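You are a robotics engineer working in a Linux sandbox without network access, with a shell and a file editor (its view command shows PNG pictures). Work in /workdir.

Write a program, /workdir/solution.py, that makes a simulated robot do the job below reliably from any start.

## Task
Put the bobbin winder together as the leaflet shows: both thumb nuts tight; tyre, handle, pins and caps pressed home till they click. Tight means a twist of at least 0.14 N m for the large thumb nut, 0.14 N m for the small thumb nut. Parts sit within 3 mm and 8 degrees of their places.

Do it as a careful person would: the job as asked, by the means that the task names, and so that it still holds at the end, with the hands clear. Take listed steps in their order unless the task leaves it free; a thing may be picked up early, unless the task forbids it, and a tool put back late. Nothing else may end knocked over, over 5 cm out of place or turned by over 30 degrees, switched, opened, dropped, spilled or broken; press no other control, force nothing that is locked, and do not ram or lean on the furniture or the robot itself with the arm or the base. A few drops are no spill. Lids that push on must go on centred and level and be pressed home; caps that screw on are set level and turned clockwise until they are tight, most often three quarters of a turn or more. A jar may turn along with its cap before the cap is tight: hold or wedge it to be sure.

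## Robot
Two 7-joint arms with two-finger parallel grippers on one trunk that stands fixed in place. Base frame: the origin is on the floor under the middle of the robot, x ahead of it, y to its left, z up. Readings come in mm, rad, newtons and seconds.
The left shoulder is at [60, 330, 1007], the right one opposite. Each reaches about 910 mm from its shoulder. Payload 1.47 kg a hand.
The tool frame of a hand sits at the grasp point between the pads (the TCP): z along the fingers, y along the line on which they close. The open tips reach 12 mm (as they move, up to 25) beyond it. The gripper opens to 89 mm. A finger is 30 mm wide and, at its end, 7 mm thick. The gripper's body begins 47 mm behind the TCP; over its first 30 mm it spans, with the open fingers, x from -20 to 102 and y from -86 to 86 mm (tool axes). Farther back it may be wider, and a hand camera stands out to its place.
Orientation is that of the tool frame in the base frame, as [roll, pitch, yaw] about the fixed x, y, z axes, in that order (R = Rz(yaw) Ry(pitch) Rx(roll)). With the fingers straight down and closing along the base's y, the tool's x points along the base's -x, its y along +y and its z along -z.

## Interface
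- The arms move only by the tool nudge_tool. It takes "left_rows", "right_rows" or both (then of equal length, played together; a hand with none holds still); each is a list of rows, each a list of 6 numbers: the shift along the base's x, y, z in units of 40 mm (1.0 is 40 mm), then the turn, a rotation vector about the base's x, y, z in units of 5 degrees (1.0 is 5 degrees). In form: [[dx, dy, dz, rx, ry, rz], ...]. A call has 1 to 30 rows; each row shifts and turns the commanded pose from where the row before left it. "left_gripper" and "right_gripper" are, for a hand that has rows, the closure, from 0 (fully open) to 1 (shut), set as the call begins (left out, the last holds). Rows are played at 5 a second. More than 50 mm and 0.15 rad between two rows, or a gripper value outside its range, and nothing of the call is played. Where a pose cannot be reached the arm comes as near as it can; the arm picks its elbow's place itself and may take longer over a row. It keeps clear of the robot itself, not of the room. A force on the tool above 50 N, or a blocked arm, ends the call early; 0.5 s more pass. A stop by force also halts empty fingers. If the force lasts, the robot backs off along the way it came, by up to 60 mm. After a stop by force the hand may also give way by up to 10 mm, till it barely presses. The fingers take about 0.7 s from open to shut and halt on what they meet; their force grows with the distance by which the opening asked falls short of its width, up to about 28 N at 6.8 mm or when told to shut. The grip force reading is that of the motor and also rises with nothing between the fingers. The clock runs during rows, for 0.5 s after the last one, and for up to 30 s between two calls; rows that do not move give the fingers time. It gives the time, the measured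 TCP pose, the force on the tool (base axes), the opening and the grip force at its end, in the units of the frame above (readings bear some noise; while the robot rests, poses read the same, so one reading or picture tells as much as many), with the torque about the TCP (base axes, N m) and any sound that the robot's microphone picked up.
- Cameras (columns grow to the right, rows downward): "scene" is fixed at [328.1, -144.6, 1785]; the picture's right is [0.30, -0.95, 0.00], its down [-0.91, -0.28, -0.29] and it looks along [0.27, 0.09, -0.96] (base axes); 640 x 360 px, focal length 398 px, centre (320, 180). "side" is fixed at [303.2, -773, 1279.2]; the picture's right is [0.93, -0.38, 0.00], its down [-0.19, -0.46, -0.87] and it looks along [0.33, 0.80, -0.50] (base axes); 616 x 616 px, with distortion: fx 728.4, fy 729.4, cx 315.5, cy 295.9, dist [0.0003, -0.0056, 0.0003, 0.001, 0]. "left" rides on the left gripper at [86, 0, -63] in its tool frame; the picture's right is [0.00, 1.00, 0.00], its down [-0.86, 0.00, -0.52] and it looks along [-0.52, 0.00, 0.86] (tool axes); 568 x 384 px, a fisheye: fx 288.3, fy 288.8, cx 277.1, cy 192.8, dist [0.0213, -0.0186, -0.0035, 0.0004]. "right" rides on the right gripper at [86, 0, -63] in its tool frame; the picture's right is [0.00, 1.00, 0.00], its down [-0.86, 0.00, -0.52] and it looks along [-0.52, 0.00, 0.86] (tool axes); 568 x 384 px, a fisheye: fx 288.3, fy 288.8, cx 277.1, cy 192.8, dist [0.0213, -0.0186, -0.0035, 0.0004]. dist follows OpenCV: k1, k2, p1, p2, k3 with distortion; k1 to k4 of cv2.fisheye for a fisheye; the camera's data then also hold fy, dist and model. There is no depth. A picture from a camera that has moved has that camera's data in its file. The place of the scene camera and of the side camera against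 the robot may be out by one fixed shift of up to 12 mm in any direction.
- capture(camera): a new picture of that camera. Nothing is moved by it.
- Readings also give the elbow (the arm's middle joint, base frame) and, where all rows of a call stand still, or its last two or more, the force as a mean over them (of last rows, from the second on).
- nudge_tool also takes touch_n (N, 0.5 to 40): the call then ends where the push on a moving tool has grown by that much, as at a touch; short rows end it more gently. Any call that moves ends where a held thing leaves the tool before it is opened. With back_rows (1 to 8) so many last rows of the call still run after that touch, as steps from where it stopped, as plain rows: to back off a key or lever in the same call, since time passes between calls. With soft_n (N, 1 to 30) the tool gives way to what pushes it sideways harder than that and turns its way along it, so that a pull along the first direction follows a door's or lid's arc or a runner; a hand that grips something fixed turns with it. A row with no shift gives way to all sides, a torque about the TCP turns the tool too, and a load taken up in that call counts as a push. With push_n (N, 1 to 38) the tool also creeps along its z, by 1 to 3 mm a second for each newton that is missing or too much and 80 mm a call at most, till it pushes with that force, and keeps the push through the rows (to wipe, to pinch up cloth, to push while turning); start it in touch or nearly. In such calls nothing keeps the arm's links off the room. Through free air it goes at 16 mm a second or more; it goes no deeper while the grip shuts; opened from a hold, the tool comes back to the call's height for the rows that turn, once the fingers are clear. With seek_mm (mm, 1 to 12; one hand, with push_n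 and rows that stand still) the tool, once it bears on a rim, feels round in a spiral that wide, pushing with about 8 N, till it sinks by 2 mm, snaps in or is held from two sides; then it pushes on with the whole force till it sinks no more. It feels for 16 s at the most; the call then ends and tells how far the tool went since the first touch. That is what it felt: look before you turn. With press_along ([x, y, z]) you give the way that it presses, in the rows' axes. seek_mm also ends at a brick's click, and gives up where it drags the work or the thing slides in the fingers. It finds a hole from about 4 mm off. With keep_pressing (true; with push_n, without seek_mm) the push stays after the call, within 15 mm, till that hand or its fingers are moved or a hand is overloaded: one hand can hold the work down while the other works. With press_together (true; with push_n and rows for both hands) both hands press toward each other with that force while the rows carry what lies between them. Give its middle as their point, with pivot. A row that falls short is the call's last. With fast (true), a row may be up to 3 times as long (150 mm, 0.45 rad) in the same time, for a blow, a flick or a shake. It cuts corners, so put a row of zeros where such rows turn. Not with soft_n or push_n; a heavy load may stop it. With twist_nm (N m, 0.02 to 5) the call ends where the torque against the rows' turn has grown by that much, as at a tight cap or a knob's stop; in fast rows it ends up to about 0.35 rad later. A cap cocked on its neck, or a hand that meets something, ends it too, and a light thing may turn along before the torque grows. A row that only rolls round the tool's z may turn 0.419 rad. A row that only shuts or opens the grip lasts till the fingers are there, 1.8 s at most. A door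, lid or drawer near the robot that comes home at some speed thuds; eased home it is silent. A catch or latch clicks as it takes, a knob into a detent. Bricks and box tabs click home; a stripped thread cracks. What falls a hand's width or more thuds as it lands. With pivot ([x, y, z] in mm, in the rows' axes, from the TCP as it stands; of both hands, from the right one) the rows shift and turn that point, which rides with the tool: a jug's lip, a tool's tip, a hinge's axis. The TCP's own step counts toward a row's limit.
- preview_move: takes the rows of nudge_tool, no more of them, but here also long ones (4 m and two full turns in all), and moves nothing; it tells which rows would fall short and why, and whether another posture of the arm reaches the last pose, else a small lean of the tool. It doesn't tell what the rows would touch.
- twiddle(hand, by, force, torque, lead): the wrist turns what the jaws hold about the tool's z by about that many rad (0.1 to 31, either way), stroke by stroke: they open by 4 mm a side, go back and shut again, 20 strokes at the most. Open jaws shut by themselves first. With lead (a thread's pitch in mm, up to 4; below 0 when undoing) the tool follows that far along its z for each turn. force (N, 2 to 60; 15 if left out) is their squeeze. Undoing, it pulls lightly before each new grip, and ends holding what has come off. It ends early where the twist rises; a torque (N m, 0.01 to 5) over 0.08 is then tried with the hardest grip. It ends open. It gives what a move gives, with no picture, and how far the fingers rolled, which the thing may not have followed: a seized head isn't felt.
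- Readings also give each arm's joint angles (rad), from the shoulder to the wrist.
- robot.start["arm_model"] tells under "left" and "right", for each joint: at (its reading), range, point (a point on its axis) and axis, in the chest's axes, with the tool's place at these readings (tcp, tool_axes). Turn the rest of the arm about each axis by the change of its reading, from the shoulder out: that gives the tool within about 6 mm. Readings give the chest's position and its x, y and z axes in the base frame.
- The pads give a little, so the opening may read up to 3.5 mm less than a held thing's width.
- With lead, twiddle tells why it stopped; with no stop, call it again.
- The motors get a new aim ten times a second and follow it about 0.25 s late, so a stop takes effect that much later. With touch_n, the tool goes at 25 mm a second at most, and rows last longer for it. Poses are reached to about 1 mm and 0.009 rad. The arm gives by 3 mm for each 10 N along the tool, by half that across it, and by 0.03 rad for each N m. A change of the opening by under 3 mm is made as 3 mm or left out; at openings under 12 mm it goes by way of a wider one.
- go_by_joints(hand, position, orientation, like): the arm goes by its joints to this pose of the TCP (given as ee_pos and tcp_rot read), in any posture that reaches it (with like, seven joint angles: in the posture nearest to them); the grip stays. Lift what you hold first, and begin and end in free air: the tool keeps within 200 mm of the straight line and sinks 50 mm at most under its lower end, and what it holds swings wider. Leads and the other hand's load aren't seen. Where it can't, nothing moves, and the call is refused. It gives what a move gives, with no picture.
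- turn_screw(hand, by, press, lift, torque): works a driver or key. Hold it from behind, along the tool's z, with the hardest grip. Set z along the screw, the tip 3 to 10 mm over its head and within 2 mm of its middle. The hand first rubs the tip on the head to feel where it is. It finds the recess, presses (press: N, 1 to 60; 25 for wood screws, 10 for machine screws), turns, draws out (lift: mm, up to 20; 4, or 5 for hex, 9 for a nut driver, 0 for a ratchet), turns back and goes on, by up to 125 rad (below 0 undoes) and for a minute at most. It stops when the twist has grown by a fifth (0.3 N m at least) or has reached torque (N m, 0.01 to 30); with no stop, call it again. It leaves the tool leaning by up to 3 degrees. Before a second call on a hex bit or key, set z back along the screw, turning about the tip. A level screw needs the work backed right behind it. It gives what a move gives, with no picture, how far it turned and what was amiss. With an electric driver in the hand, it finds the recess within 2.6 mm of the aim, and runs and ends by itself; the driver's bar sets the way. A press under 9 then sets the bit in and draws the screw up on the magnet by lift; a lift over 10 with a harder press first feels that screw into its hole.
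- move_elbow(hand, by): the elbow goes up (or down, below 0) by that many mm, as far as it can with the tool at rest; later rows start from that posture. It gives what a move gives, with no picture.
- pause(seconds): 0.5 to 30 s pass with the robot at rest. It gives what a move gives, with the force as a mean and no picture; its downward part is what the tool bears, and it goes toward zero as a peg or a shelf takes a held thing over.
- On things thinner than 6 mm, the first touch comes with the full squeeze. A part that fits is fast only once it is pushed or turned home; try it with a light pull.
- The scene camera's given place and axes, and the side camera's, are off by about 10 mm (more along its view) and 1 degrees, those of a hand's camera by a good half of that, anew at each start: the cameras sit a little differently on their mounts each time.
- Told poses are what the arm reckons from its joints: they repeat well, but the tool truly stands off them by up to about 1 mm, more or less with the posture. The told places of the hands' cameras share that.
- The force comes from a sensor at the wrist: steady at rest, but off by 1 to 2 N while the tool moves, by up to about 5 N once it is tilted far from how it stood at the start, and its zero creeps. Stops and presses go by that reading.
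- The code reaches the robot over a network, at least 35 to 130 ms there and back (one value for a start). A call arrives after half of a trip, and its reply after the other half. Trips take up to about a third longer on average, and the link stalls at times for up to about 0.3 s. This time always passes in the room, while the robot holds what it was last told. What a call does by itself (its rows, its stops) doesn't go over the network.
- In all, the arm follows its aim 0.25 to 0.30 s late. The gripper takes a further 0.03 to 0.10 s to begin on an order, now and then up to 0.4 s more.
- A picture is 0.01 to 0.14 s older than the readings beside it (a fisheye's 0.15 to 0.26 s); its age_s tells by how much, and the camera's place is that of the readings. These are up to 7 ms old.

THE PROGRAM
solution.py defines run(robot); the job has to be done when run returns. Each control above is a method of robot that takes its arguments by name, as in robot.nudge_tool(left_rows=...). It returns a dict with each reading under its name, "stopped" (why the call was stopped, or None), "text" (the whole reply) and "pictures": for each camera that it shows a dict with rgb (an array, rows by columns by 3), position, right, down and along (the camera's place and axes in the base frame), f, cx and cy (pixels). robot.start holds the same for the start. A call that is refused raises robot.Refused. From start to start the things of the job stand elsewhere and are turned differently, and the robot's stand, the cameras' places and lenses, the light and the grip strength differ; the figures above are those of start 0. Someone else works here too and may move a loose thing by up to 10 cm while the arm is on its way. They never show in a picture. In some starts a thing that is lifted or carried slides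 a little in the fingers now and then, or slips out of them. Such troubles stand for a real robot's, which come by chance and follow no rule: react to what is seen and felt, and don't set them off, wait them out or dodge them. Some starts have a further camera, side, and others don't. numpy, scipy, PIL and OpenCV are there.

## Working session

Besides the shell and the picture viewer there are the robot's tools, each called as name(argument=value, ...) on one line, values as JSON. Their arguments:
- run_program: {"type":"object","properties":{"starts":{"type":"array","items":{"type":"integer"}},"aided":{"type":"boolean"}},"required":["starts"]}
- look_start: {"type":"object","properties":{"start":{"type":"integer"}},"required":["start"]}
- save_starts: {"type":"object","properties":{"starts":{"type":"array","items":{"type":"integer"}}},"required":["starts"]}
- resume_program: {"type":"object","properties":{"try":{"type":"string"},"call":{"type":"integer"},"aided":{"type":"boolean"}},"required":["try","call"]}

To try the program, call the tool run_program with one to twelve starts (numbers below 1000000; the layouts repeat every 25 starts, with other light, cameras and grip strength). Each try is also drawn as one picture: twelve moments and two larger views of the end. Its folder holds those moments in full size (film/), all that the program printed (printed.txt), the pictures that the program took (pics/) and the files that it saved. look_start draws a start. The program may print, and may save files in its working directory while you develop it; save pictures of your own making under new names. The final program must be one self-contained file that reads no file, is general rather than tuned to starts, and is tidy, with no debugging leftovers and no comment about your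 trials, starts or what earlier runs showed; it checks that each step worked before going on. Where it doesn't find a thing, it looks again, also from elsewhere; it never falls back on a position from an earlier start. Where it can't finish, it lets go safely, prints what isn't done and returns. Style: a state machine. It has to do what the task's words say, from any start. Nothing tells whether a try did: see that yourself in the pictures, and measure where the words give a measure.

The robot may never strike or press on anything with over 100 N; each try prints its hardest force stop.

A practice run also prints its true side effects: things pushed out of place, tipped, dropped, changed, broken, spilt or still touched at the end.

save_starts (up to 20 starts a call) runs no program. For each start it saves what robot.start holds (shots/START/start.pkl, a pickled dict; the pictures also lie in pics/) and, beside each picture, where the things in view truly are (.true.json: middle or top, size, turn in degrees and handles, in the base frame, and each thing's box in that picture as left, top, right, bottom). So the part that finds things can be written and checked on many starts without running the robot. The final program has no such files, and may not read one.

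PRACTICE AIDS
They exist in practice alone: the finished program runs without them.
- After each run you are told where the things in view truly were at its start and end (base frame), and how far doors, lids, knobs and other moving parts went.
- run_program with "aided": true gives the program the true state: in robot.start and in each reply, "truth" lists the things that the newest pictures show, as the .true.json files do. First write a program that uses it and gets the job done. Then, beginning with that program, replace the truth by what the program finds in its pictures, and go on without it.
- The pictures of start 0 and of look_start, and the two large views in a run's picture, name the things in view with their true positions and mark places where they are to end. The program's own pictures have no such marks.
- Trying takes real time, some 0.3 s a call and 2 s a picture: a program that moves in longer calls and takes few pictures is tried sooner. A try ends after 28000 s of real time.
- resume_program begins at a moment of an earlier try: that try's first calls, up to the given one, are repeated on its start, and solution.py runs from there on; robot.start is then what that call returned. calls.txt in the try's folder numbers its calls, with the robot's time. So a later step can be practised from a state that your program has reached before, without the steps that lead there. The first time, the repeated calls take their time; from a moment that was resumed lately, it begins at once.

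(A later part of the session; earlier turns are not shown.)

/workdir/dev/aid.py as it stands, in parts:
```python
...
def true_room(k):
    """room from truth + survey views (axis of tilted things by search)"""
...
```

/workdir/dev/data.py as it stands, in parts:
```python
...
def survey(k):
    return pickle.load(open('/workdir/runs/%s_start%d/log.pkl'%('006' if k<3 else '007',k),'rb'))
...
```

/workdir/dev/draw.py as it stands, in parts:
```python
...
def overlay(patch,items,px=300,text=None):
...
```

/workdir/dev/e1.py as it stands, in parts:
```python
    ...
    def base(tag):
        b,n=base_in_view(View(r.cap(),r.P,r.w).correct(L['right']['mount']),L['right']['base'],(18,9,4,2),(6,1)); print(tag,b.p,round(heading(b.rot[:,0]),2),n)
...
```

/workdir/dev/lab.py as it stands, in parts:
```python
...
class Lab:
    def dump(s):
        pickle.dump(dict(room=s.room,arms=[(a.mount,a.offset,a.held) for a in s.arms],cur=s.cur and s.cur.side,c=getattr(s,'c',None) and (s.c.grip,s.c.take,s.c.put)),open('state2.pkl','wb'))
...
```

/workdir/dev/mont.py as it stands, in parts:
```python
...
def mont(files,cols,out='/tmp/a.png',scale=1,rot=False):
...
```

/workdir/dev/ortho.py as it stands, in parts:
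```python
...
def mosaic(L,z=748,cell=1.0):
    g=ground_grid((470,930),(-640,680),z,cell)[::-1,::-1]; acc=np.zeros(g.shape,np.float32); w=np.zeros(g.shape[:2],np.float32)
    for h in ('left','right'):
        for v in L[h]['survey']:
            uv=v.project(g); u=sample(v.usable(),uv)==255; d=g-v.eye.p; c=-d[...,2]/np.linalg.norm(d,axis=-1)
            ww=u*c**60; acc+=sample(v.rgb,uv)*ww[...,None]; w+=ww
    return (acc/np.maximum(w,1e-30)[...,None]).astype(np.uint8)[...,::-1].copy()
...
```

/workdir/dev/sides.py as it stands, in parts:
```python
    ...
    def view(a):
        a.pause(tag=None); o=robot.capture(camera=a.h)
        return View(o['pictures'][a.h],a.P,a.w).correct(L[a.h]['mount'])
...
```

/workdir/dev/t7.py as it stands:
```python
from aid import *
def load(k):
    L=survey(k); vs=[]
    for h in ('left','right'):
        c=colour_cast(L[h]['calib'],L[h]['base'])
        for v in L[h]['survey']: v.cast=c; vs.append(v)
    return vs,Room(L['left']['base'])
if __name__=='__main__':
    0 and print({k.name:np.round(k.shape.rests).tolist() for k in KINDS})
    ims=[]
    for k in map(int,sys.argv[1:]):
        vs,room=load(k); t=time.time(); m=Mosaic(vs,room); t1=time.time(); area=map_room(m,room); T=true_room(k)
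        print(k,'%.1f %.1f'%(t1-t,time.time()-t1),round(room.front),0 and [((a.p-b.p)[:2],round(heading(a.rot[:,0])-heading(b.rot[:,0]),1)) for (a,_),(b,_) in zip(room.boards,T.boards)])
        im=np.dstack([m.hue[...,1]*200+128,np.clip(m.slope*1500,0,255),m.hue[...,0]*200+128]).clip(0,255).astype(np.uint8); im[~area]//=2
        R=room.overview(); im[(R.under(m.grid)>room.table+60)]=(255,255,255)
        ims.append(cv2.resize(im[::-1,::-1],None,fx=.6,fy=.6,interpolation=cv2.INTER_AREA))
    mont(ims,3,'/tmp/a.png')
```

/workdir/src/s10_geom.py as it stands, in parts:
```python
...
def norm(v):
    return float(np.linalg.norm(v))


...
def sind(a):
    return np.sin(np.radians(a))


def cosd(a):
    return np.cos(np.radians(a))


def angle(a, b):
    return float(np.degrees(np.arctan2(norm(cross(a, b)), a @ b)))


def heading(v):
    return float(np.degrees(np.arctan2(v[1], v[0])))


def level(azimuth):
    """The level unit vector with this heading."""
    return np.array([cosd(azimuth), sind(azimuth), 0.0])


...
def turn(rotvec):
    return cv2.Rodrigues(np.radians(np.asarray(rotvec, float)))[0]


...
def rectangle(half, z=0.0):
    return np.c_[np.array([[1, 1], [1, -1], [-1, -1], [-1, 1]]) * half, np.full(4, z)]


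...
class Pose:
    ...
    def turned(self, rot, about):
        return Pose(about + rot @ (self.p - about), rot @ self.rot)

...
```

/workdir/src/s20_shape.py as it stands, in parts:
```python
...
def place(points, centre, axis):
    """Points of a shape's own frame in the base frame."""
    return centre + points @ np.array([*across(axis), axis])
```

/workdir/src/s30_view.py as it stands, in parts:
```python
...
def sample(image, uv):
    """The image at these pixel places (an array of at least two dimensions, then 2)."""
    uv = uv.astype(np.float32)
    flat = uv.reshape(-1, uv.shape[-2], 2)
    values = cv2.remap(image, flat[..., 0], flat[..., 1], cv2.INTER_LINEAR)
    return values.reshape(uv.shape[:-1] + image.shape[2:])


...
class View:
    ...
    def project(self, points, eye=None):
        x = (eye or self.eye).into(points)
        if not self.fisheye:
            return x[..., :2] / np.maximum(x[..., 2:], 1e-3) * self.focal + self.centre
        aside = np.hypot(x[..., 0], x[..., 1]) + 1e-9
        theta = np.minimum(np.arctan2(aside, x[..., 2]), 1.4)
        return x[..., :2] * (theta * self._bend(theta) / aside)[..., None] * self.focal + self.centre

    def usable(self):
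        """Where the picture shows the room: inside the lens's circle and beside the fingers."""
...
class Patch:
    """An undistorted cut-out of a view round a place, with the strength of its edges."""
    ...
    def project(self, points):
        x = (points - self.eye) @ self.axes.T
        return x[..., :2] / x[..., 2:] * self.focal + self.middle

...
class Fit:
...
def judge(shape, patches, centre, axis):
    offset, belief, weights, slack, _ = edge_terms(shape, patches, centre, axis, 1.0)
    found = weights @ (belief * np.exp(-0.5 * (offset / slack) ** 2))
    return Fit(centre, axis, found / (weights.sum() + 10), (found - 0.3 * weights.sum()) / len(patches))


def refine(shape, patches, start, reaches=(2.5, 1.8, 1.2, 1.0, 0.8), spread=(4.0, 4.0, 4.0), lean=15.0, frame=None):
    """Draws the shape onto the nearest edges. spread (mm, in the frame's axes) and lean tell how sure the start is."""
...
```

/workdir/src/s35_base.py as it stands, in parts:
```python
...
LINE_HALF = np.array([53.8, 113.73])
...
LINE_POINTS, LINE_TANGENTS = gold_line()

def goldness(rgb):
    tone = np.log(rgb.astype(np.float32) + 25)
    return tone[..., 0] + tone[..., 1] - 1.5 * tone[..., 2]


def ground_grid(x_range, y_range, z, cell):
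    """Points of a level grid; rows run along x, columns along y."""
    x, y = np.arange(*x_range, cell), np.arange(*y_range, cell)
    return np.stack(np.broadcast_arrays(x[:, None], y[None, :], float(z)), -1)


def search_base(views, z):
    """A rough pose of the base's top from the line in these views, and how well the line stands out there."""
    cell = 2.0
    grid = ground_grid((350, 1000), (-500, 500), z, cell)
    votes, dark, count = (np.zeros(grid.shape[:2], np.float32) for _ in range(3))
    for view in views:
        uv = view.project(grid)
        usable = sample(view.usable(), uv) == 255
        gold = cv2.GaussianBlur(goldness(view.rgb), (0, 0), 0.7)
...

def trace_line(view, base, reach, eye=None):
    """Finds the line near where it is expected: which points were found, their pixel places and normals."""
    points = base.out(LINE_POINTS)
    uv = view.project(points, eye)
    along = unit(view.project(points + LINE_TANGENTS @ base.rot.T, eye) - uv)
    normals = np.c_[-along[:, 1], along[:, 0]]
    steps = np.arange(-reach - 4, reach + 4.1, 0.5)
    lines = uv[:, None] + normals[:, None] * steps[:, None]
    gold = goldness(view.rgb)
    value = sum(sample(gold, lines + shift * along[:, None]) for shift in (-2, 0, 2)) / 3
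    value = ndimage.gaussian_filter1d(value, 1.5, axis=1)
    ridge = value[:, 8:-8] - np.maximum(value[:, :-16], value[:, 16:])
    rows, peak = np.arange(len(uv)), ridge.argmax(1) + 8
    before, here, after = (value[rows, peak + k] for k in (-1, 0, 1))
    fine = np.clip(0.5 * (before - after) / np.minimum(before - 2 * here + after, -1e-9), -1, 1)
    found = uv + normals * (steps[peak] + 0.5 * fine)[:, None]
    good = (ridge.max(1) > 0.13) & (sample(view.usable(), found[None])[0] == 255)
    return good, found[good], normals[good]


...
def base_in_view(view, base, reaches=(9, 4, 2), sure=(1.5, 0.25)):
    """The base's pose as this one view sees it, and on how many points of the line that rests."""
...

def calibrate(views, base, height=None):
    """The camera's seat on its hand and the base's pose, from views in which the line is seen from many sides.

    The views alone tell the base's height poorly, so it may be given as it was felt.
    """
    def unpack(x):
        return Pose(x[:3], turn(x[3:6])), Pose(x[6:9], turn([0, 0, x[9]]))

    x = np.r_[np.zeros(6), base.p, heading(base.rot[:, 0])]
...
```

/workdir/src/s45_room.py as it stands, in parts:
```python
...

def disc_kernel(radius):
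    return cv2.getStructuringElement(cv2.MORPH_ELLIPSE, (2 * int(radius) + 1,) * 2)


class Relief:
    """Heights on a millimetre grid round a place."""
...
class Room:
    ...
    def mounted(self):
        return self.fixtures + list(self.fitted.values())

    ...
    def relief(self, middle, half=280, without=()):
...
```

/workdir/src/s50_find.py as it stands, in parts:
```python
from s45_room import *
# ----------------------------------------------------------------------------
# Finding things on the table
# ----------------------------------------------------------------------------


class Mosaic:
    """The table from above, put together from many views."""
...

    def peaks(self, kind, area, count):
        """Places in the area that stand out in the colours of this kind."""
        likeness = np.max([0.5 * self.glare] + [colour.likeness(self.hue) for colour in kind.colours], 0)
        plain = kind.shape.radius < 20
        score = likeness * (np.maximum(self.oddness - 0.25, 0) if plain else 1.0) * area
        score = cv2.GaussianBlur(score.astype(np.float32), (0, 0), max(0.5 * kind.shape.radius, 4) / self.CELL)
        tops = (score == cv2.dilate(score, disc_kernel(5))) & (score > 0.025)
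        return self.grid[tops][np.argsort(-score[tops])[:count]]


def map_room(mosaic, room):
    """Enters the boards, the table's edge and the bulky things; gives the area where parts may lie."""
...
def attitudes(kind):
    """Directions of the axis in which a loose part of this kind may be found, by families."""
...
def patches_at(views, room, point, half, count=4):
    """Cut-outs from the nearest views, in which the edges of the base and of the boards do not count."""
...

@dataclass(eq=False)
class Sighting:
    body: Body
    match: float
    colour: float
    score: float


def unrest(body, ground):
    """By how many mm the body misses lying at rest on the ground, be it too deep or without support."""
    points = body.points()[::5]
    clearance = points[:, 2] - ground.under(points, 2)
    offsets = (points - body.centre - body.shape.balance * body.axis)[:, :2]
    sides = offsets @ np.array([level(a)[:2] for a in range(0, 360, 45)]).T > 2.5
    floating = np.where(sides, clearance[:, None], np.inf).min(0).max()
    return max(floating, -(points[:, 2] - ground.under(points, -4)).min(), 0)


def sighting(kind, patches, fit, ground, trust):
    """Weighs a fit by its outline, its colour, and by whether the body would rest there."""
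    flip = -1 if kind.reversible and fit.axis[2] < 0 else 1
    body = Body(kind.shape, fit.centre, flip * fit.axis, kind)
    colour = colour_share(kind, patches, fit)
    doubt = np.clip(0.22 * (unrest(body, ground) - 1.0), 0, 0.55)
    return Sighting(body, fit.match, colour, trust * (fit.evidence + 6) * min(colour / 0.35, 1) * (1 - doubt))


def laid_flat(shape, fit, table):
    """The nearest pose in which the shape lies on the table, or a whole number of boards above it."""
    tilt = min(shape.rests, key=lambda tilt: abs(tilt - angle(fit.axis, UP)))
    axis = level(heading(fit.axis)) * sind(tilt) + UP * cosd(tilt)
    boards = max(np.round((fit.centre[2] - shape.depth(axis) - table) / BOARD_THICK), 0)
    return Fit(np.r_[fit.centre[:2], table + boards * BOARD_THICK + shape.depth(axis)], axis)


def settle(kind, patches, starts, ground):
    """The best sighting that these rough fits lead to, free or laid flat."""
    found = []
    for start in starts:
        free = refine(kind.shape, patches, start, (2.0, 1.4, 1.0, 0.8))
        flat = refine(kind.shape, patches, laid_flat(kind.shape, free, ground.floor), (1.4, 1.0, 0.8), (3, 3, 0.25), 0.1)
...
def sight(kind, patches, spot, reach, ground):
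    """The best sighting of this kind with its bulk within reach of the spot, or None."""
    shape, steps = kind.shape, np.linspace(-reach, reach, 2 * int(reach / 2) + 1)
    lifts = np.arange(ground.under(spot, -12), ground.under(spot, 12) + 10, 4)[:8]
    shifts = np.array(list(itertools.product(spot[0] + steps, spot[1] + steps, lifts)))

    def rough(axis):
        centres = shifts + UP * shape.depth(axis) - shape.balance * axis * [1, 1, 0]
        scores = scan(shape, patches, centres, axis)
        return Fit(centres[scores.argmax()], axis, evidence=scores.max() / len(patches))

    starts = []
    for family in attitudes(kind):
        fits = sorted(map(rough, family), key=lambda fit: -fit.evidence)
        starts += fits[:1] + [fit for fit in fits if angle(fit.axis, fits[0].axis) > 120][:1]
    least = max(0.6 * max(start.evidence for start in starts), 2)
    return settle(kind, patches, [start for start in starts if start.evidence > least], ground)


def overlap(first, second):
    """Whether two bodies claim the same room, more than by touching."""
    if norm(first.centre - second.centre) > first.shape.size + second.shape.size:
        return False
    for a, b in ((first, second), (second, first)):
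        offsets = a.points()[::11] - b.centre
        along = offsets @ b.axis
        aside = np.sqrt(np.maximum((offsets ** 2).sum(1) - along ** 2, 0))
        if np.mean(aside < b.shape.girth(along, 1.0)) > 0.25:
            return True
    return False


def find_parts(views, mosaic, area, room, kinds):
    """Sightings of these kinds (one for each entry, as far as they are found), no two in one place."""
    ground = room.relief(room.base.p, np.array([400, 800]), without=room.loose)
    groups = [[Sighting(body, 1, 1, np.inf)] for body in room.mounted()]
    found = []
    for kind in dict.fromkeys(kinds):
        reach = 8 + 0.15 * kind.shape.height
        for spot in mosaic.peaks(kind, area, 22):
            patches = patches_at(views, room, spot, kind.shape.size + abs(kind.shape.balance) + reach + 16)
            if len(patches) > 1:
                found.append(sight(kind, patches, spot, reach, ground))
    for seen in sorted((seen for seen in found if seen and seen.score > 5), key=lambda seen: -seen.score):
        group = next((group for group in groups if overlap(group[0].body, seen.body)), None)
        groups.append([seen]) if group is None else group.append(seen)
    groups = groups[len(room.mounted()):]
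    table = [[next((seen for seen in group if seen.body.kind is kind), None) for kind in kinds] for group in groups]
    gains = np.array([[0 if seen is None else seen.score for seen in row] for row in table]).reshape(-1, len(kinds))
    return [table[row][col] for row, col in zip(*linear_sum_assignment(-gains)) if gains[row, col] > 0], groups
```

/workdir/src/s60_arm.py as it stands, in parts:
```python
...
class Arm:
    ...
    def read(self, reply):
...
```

```bash
cd /workdir; python3 - <<'EOF'
import re
s=open('src/s50_find.py').read()
i=s.index('def find_parts(')
s=s[:i]+'''@dataclass(eq=False)
class Find:
    """Something that lies about, with its best sighting as each kind that it might be."""

    sightings: dict
    kind: Kind = None   # what it is taken for

    @property
    def best(self):
        return max(self.sightings.values(), key=lambda seen: seen.score)

    @property
    def body(self):
        return self.sightings.get(self.kind, self.best).body

    def claim(self, kind):
        """How well it passes for this kind: 1 for a clear sighting that no other kind beats."""
        score = self.sightings[kind].score if kind in self.sightings else 0.0
        return score / max(self.best.score, CLEAR_SCORE)


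def gather(sightings, room):
    """Puts sightings of the same thing together, and leaves out those of what is on the base already."""
    finds = []
    for seen in sorted((seen for seen in sightings if seen and seen.score > LEAST_SCORE), key=lambda seen: -seen.score):
        if not any(overlap(body, seen.body) for body in room.mounted()):
            find = next((find for find in finds if overlap(find.best.body, seen.body)), None)
            if find is None:
                finds.append(Find({seen.body.kind: seen}))
            else:
                find.sightings.setdefault(seen.body.kind, seen)
    return finds


def identify(finds, kinds):
    """Shares out the kinds, one for each part that is still loose, in the way that suits the finds best."""
    claims = np.array([[find.claim(kind) for kind in kinds] for find in finds]).reshape(len(finds), len(kinds))
    for find in finds:
        find.kind = None
    for row, col in zip(*linear_sum_assignment(-claims)):
        finds[row].kind = kinds[col] if claims[row, col] > 0 else None


def find_parts(views, mosaic, area, room, kinds):
    """Looks for these kinds at the most striking places first, and farther down the list for those still wanting."""
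    ground = room.relief(room.base.p, np.array([400, 800]), without=room.loose)
    sightings, finds, wanting = [], [], list(dict.fromkeys(kinds))
    for first, last in ((0, 14), (14, 40), (40, 100)):
        for kind in wanting:
            reach = 8 + 0.15 * kind.shape.height
            for spot in mosaic.peaks(kind, area)[first:last]:
                patches = patches_at(views, room, spot, kind.shape.size + abs(kind.shape.balance) + reach + 16)
                if len(patches) > 1:
                    sightings.append(sight(kind, patches, spot, reach, ground))
        finds = gather(sightings, room)
        identify(finds, kinds)
        wanting = [kind for kind in wanting
                   if sum(find.kind is kind and find.claim(kind) > 0.85 for find in finds) < kinds.count(kind)]
    return finds
'''
s=s.replace("def peaks(self, kind, area, count):","def peaks(self, kind, area):").replace("np.argsort(-score[tops])[:count]]","np.argsort(-score[tops])]")
s=s.replace("# ----------------------------------------------------------------------------\n\n\nclass Mosaic","# ----------------------------------------------------------------------------\n\nLEAST_SCORE, CLEAR_SCORE = 5.0, 18.0\n\n\nclass Mosaic")
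open('src/s50_find.py','w').write(s)
EOF
cat > dev/t8.py <<'EOF'
from t7 import *
for k in map(int,sys.argv[1:]):
    vs,room=load(k); m=Mosaic(vs,room); area=map_room(m,room); T=true_room(k); t=time.time()
    finds=find_parts(vs,m,area,room,[s.kind for s in LEAFLET]); out=[]; found=[f for f in finds if f.kind]
    room.loose=[f.body for f in found]; pickle.dump((finds,room),open('/tmp/found%d.pkl'%k,'wb'))
    for f in found:
        b=f.body; ts=[x for x in T.loose if x.kind is b.kind]; s=f.sightings[f.kind]
        rival=max([x.score for x in f.sightings.values() if x is not s]+[0])
        if ts:
            x=min(ts,key=lambda x:norm(x.centre-b.centre)); e=b.centre-x.centre; da=angle(b.axis,x.axis); da=min(da,180-da) if b.kind.reversible else da
        else: e=np.zeros(3); da=0
        if norm(e)>3 or da>12 or rival>0.97*s.score or s.score<18: out.append('   %s %s e%s a%.0f sc %.0f m %.2f c %.2f rival %.0f'%(b.kind.name,b.centre.round(),e.round(1),da,s.score,s.match,s.colour,rival))
    print(k,len(found),'%.0fs'%(time.time()-t),'junk',[(f.best.body.kind.name,round(f.best.score)) for f in finds if not f.kind][:4]); print('\n'.join(out))
EOF
cd dev; (python3 t8.py 0 1 2 3 4 5 > /tmp/a.txt &  python3 t8.py 6 7 8 9 10 11 > /tmp/b.txt; wait); cat /tmp/a.txt /tmp/b.txt
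```

```text
0 18 23s junk [('brass bobbin', 10), ('brass bobbin', 9), ('tension spring', 6)]
   small thumb nut [723. 452. 756.] e[-0.2 -0.1  0.8] a0 sc 22 m 0.49 c 0.60 rival 25
   thread guide [526. 256. 748.] e[0. 0. 0.] a0 sc 17 m 0.36 c 0.68 rival 12
   tension spring [531. 410. 747.] e[-0.1 -0.1  1. ] a0 sc 12 m 0.37 c 0.82 rival 0
1 18 25s junk [('spacer', 8), ('spacer', 7), ('tension spring', 5)]
   spacer [ 775. -224.  754.] e[-0.2  0.2  1.2] a0 sc 23 m 0.45 c 0.45 rival 24
   tension spring [688. 336. 755.] e[-0.  -0.1  0.4] a0 sc 18 m 0.43 c 0.74 rival 0
   bobbin spindle [589.  27. 763.] e[-0.3 -0.4 -0. ] a0 sc 15 m 0.34 c 0.77 rival 0
2 18 21s junk [('small thumb nut', 6), ('small thumb nut', 6), ('tension spring', 5)]
   small thumb nut [767. 220. 756.] e[-0.1 -0.   0.1] a0 sc 26 m 0.49 c 0.59 rival 28
   tension spring [660. 470. 747.] e[-1.6 -0.4  0.7] a3 sc 11 m 0.37 c 0.78 rival 0
3 18 38s junk [('brass bobbin', 12), ('spacer', 9), ('spool pin', 8), ('small thumb nut', 5)]
   small thumb nut [635. 543. 747.] e[ 0.5 -0.5  1.7] a22 sc 20 m 0.53 c 0.59 rival 26
   tension spring [746. 321. 755.] e[-0.   0.  -0.1] a0 sc 17 m 0.42 c 0.73 rival 0
   spool pin [684.  69. 750.] e[ -96.8 -180.9   -2.7] a29 sc 8 m 0.41 c 0.34 rival 0
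4 18 22s junk [('brass bobbin', 12), ('small thumb nut', 10), ('thread guide', 5)]
   tension spring [531. 228. 747.] e[-0.  -0.  -0.1] a0 sc 16 m 0.41 c 0.84 rival 0
   spacer [ 699. -403.  754.] e[1.3 1.  0.7] a20 sc 14 m 0.41 c 0.60 rival 9
5 18 20s junk [('spacer', 14), ('spacer', 8), ('tension spring', 5)]
   tension spring [539.  16. 747.] e[0.1 0.5 0.5] a0 sc 9 m 0.32 c 0.83 rival 0
6 18 22s junk [('spacer', 11), ('spacer', 10), ('tension spring', 8), ('tension spring', 6)]
   small thumb nut [514. 403. 748.] e[-0.8 -0.3  1.8] a21 sc 24 m 0.53 c 0.65 rival 18
   tension spring [600.  38. 747.] e[-0. -0.  0.] a0 sc 14 m 0.38 c 0.84 rival 0
7 18 18s junk [('brass bobbin', 11), ('spacer', 11), ('tension spring', 6)]
   tension spring [740. 324. 754.] e[-0. -0. -0.] a0 sc 15 m 0.40 c 0.70 rival 0
8 18 22s junk [('tension spring', 9), ('spacer', 8), ('spacer', 7), ('brass bobbin', 6)]
   bobbin spindle [502. -20. 763.] e[-0.   0.  -0.1] a0 sc 15 m 0.35 c 0.76 rival 0
9 18 20s junk [('brass bobbin', 7), ('brass bobbin', 7), ('tension spring', 5)]
   small thumb nut [796. 285. 756.] e[-0.1  0.5  0.5] a0 sc 24 m 0.47 c 0.49 rival 27
   spacer [ 682. -288.  754.] e[0.2 0.2 1.4] a0 sc 24 m 0.45 c 0.56 rival 26
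10 18 23s junk [('brass bobbin', 16), ('spacer', 10), ('tension spring', 7)]
   tension spring [532. 158. 746.] e[-0.   1.  -1.3] a4 sc 11 m 0.38 c 0.83 rival 0
11 18 45s junk [('spool pin', 8), ('brass bobbin', 7), ('spool pin', 7), ('brass bobbin', 7)]
   brass bobbin [ 629. -319.  751.] e[-0.  -0.1 -0.1] a1 sc 30 m 0.54 c 0.45 rival 31
   tension spring [647.  93. 746.] e[-0.  -0.1 -0.3] a2 sc 14 m 0.41 c 0.79 rival 0
   bobbin spindle [590. 199. 763.] e[-0.1 -0.2  0.7] a0 sc 12 m 0.33 c 0.84 rival 0
   spool pin [553. 303. 757.] e[-1.7  0.6  2.2] a5 sc 12 m 0.42 c 0.74 rival 0
```

```bash
cd /workdir/dev; cat > t9.py <<'EOF'
from t7 import *
ims=[]
for k in (3,11):
    finds,room=pickle.load(open('/tmp/found%d.pkl'%k,'rb')); vs,room=load(k); m=Mosaic(vs,room); area=map_room(m,room); T=true_room(k)
    b=[x for x in T.loose if x.kind is SPOOL_PIN][0]; print(k,b.centre,b.axis)
    for f in finds:
        if norm(f.best.body.centre-b.centre)<60: print('  ',f.kind and f.kind.name,[(s.body.kind.name,s.body.centre.round(),round(s.score)) for s in f.sightings.values()])
    ground=room.relief(room.base.p,np.array([400,800])); print('unrest',unrest(b,ground))
    pk=m.peaks(SPOOL_PIN,area); c=b.centre+b.shape.balance*b.axis
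    for i in np.nonzero(np.linalg.norm(pk[:,:2]-c[:2],axis=1)<45)[0]:
        ps=patches_at(vs,room,pk[i],90); s=sight(SPOOL_PIN,ps,pk[i],20,ground); print('   peak',i,(pk[i]-c).round(),s and (s.body.centre.round(1),s.body.axis,round(s.score),round(s.match,2),round(s.colour,2),round(unrest(s.body,ground),1)))
    ps=patches_at(vs,room,b.centre,55); print(judge(b.shape,ps,b.centre,b.axis)); ims+=[overlay(p,[(b.shape,b)],300) for p in ps]
mont(ims,4)
EOF
python3 t9.py
```

```text
3 [780.67 250.07 752.34] [ 0.49  0.87 -0.01]
   None [('spool pin', array([781., 250., 750.]), 8)]
unrest 0.71001444143144
   peak 1 [ -4. -10.  -4.] (array([780.5, 249.9, 752.6]), array([ 0.49,  0.87, -0.01]), 31, np.float64(0.44), 0.84, np.float64(1.1))
   peak 3 [ 2. 12. -4.] (array([780.3, 249.7, 750. ]), array([ 0.49,  0.87, -0.1 ]), 7, np.float64(0.35), 0.83, np.float64(5.1))
Fit(centre=array([780.67, 250.07, 752.34]), axis=array([ 0.49,  0.87, -0.01]), match=np.float64(0.45174997177967086), evidence=np.float64(31.456932166663783))
11 [554.83 302.26 754.42] [-0.88 -0.38 -0.27]
   tension disc [('tension disc', array([607., 276., 760.]), 39), ('spool cap', array([607., 276., 755.]), 12), ('large thumb nut', array([608., 276., 753.]), 12), ('bobbin spindle', array([607., 276., 781.]), 9)]
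   spool pin [('spool pin', array([553., 303., 757.]), 12)]
unrest 0.6176596634554699
   peak 4 [ 4.  2. -9.] (array([552.8, 303.2, 757.3]), array([-0.92, -0.34, -0.19]), 10, np.float64(0.4), 0.73, np.float64(6.5))
   peak 9 [-36. -12.  -9.] (array([538.8, 295.6, 749.1]), array([-0.88, -0.42, -0.2 ]), -2, np.float64(0.25), 0.72, np.float64(2.0))
Fit(centre=array([554.83, 302.26, 754.42]), axis=array([-0.88, -0.38, -0.27]), match=np.float64(0.5126342047011615), evidence=np.float64(40.51459840650515))
```

View /tmp/a.png

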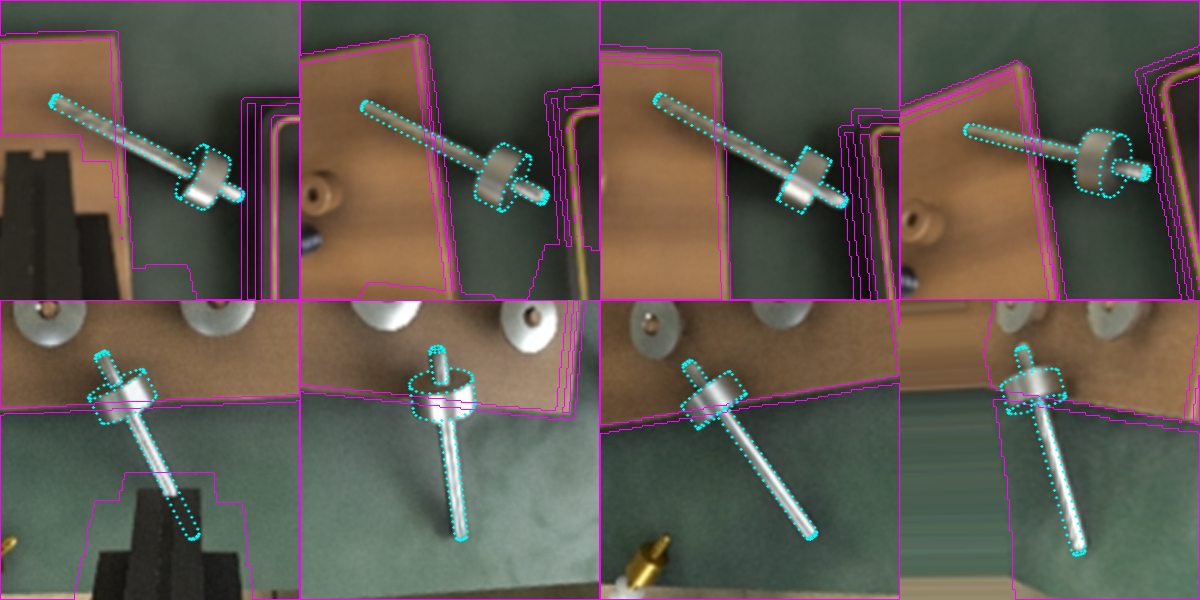

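```bash
cd /workdir; python3 - <<'EOF'
s=open('src/s50_find.py').read()
old=s[s.index('    starts = []\n    for family in attitudes(kind):'):s.index('def overlap(')]
new='''    def best(axes):
        return sorted(map(rough, axes), key=lambda fit: -fit.evidence)

    starts = []
    for family in attitudes(kind):
        fits = best(family)
        starts += fits[:1] + [fit for fit in fits if angle(fit.axis, fits[0].axis) > 120][:1]
    if shape.height > 30:
        for axis in [start.axis for start in starts if abs(start.axis[2]) < 0.6]:
            starts += best(level(heading(axis) + yaw) * sind(angle(axis, UP) + tip) + UP * cosd(angle(axis, UP) + tip)
                           for yaw in (-3, 0, 3) for tip in (-16, -9, 9, 16))[:1]
    least = max(0.6 * max(start.evidence for start in starts), 2)
    return settle(kind, patches, [start for start in starts if start.evidence > least], ground)


'''
s=s.replace(old,new)
open('src/s50_find.py','w').write(s)
EOF
cd dev; (python3 t8.py 0 1 2 3 4 5 > /tmp/a.txt &  python3 t8.py 6 7 8 9 10 11 > /tmp/b.txt; wait); cat /tmp/a.txt /tmp/b.txt | grep -v "tension spring \["
```

```text
0 18 29s junk [('brass bobbin', 10), ('brass bobbin', 9), ('tension spring', 6)]
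   small thumb nut [723. 452. 756.] e[-0.2 -0.1  0.8] a0 sc 22 m 0.49 c 0.60 rival 25
   thread guide [526. 256. 748.] e[0. 0. 0.] a0 sc 17 m 0.36 c 0.68 rival 12
1 18 33s junk [('spacer', 8), ('spacer', 7), ('spool pin', 6), ('tension spring', 5)]
   spacer [ 775. -224.  754.] e[-0.2  0.2  1.2] a0 sc 23 m 0.45 c 0.45 rival 24
   bobbin spindle [589.  27. 763.] e[-0.3 -0.4 -0. ] a0 sc 15 m 0.34 c 0.77 rival 0
2 18 25s junk [('small thumb nut', 6), ('small thumb nut', 6), ('tension spring', 5)]
   small thumb nut [767. 220. 756.] e[-0.1 -0.   0.1] a0 sc 26 m 0.49 c 0.59 rival 28
3 18 25s junk [('brass bobbin', 12), ('spacer', 9), ('small thumb nut', 5)]
   small thumb nut [635. 543. 747.] e[ 0.5 -0.5  1.7] a22 sc 20 m 0.53 c 0.59 rival 26
4 18 32s junk [('brass bobbin', 12), ('small thumb nut', 10), ('thread guide', 5)]
   spacer [ 699. -403.  754.] e[1.3 1.  0.7] a20 sc 14 m 0.41 c 0.60 rival 9
5 18 25s junk [('spacer', 14), ('spacer', 8), ('tension spring', 5)]
6 18 28s junk [('spacer', 11), ('spacer', 10), ('tension spring', 8), ('tension spring', 6)]
   small thumb nut [514. 403. 748.] e[-0.8 -0.3  1.8] a21 sc 24 m 0.53 c 0.65 rival 18
7 18 23s junk [('brass bobbin', 11), ('spacer', 11), ('spool pin', 6)]
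8 18 29s junk [('tension spring', 9), ('spacer', 8), ('spacer', 7), ('brass bobbin', 6)]
   bobbin spindle [502. -20. 763.] e[-0.   0.  -0.1] a0 sc 15 m 0.35 c 0.76 rival 0
9 18 27s junk [('brass bobbin', 7), ('brass bobbin', 7), ('tension spring', 5)]
   small thumb nut [796. 285. 756.] e[-0.1  0.5  0.5] a0 sc 24 m 0.47 c 0.49 rival 27
   spacer [ 682. -288.  754.] e[0.2 0.2 1.4] a0 sc 24 m 0.45 c 0.56 rival 26
10 18 29s junk [('brass bobbin', 16), ('spacer', 10), ('tension spring', 7), ('spool pin', 6)]
11 18 36s junk [('brass bobbin', 7), ('brass bobbin', 7), ('tension spring', 6), ('spool pin', 6)]
   brass bobbin [ 629. -319.  751.] e[-0.  -0.1 -0.1] a1 sc 30 m 0.54 c 0.45 rival 31
   bobbin spindle [590. 199. 763.] e[-0.1 -0.2  0.7] a0 sc 12 m 0.33 c 0.84 rival 0
```

```bash
cd /workdir; python3 - <<'EOF'
s=open('src/s35_base.py').read()
old=s[s.index('def search_base('):s.index('def trace_line(')]
s=s.replace(old,'')
new='''def base_guesses(view, z):
    """The likeliest poses of the base's top at this height, by how well the line stands out there."""
    cell, middle = 3.0, 45
    x, y, _ = view.eye.p
    grid = ground_grid((x - 380, x + 380), (y - 450, y + 450), z, cell)
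    uv = view.project(grid)
    gold = cv2.GaussianBlur(goldness(view.rgb), (0, 0), 0.7)
    ridge = cv2.morphologyEx(gold, cv2.MORPH_TOPHAT, np.ones((7, 7), np.uint8))
    ridge = cv2.dilate(ridge * (cv2.erode(view.usable(), disc_kernel(4)) > 0), np.ones((3, 3), np.uint8))
    votes = cv2.GaussianBlur(np.clip(sample(ridge, uv) - 0.1, 0, 0.12), (0, 0), 1.0)
    guesses = []
    for yaw in range(-90, 90, 2):
        masks = np.zeros((2, 2 * middle + 1, 2 * middle + 1), np.float32)
        for mask, size, thickness in ((masks[0], 1.0, 1), (masks[1], 0.85, -1)):
            outline = (rectangle(size * LINE_HALF) @ turn([0, 0, yaw]).T)[:, 1::-1] / cell + middle
            cv2.drawContours(mask, [np.round(outline).astype(np.int32)], 0, 1.0, thickness)
            mask /= mask.sum()
        score = cv2.filter2D(votes, -1, masks[0] - masks[1], borderType=cv2.BORDER_CONSTANT)
        spot = np.unravel_index(score.argmax(), score.shape)
        guesses.append((score[spot], Pose(grid[spot], turn([0, 0, yaw]))))
    return [pose for _, pose in sorted(guesses, key=lambda guess: -guess[0])[:4]]


def levelled(base, spot=(0, 0)):
    """The level pose that has this spot of the base in the same place."""
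    rot, spot = turn([0, 0, heading(base.rot[:, 0])]), np.r_[spot, 0]
    return Pose(base.out(spot) - rot @ spot, rot)


def search_base(view, heights):
    """The base's pose from one view that shows most of it, or None; it may be half a turn off."""
    for z in heights:
        fits = [base_in_view(view, guess, (8, 5, 3, 2), (8.0, 0.6)) for guess in base_guesses(view, z)]
        base, count = max(fits, key=lambda fit: fit[1])
        if count > 0.5 * len(LINE_POINTS):
            return levelled(base)
    return None


def faced(base, views):
    """The base's pose, turned by half a turn if the posts and sockets are seen that way round."""
    def evidence(pose):
        centres = {spot: pose.out([*spot, shape.height / 2]) for spot, shape in FIXTURES.items()}
        return sum(refine(FIXTURES[spot], [Patch(view, centre, 35) for view in views], Fit(centre, UP),
                          spread=(1, 1, 1), lean=0.5).evidence for spot, centre in centres.items())

    return max(base, base.turned(turn([0, 0, 180]), base.p), key=evidence)


'''
s=s.replace('def calibrate(',new+'def calibrate(')
s=s.replace('def goldness(rgb):','def disc_kernel(radius):\n    return cv2.getStructuringElement(cv2.MORPH_ELLIPSE, (2 * int(radius) + 1,) * 2)\n\n\ndef goldness(rgb):')
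open('src/s35_base.py','w').write(s)
s=open('src/s45_room.py').read()
s=s.replace('def disc_kernel(radius):\n    return cv2.getStructuringElement(cv2.MORPH_ELLIPSE, (2 * int(radius) + 1,) * 2)\n\n\n','')
open('src/s45_room.py','w').write(s)
EOF
cat > dev/t11.py <<'EOF'
from t7 import *
for k in range(12):
    L=survey(k); b=L['left']['base']; out=[]
    for v in L['first']:
        v.mask=None; t=time.time(); o=[]
        for z in (757,775,740):
            fits=[base_in_view(v,g,(8,5,3,2),(8.,.6)) for g in base_guesses(v,z)]; p,n=max(fits,key=lambda f:f[1]); o.append((n,(p.p-b.p).round().astype(int).tolist()))
        out.append('%s %.1fs'%(o,time.time()-t))
    vs=L['left']['calib']
    def evidence(pose):
        centres = {spot: pose.out([*spot, shape.height / 2]) for spot, shape in FIXTURES.items()}
        return round(sum(refine(FIXTURES[spot], [Patch(view, centre, 35) for view in vs], Fit(centre, UP),spread=(1, 1, 1), lean=0.5).evidence for spot, centre in centres.items()))
    print(k,' | '.join(out),evidence(b),evidence(b.turned(turn([0,0,180]),b.p)),round(heading(b.rot[:,0]),1))
EOF
cd dev; python3 t11.py
```

```text
0 [(97, [-1, 4, 1]), (98, [-1, 4, 1]), (98, [-1, 4, 1])] 0.9s | [(101, [-6, 6, 0]), (101, [-6, 6, 0]), (101, [-6, 6, 0])] 0.9s 79 -76 0.2
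1 [(116, [-3, 1, -5]), (116, [-3, 1, -5]), (116, [-3, 1, -5])] 0.8s | [(106, [6, 3, 4]), (106, [6, 3, 4]), (106, [6, 3, 4])] 0.9s 58 -79 -0.1
2 [(98, [7, -7, 5]), (98, [7, -7, 5]), (99, [7, -7, 5])] 0.9s | [(113, [-12, 1, -2]), (113, [-12, 1, -2]), (113, [-12, 1, -2])] 0.9s 59 -79 -0.2
3 [(98, [6, 2, -9]), (98, [6, 2, -9]), (98, [6, 2, -9])] 0.8s | [(101, [-3, 1, -1]), (101, [-3, 1, -1]), (101, [-3, 1, -1])] 0.9s 36 -80 -0.1
4 [(113, [0, 0, 7]), (113, [0, 0, 7]), (77, [6, -15, -15])] 0.9s | [(113, [-1, 3, -2]), (113, [-1, 3, -2]), (113, [-1, 3, -2])] 0.9s 86 -77 -0.0
5 [(94, [-5, 2, -2]), (94, [-5, 2, -2]), (94, [-5, 2, -2])] 0.9s | [(104, [-3, 4, 10]), (105, [-3, 4, 10]), (105, [-3, 4, 10])] 1.0s 43 -86 0.1
6 [(104, [5, -5, 1]), (104, [5, -5, 1]), (104, [5, -5, 1])] 0.8s | [(109, [6, 7, 2]), (109, [6, 7, 2]), (109, [6, 7, 2])] 0.9s 52 -80 -0.1
7 [(102, [-4, -1, 7]), (102, [-4, -1, 7]), (102, [-4, -1, 7])] 1.0s | [(113, [-2, -5, -1]), (113, [-2, -5, -1]), (113, [-2, -5, -1])] 0.9s 36 -80 -0.0
8 [(108, [5, 0, 0]), (108, [5, 0, 0]), (108, [5, 0, 0])] 0.8s | [(116, [-4, -1, 0]), (116, [-4, -1, 0]), (116, [-4, -1, 0])] 0.9s 57 -78 0.3
9 [(116, [-1, 1, -1]), (116, [-1, 1, -1]), (116, [-1, 1, -1])] 0.9s | [(113, [2, 4, -2]), (113, [2, 4, -2]), (113, [2, 4, -2])] 0.9s 67 -75 0.0
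10 [(101, [-4, -4, 5]), (100, [-4, -4, 5]), (101, [-4, -4, 5])] 1.0s | [(109, [-3, -3, -1]), (109, [-3, -3, -1]), (109, [-3, -3, -1])] 1.0s 86 -76 -0.1
11 [(116, [6, 6, -1]), (116, [6, 6, -1]), (116, [6, 6, -1])] 0.8s | [(106, [-4, -7, 7]), (106, [-4, -7, 7]), (106, [-4, -7, 7])] 1.0s 59 -73 -0.1
```

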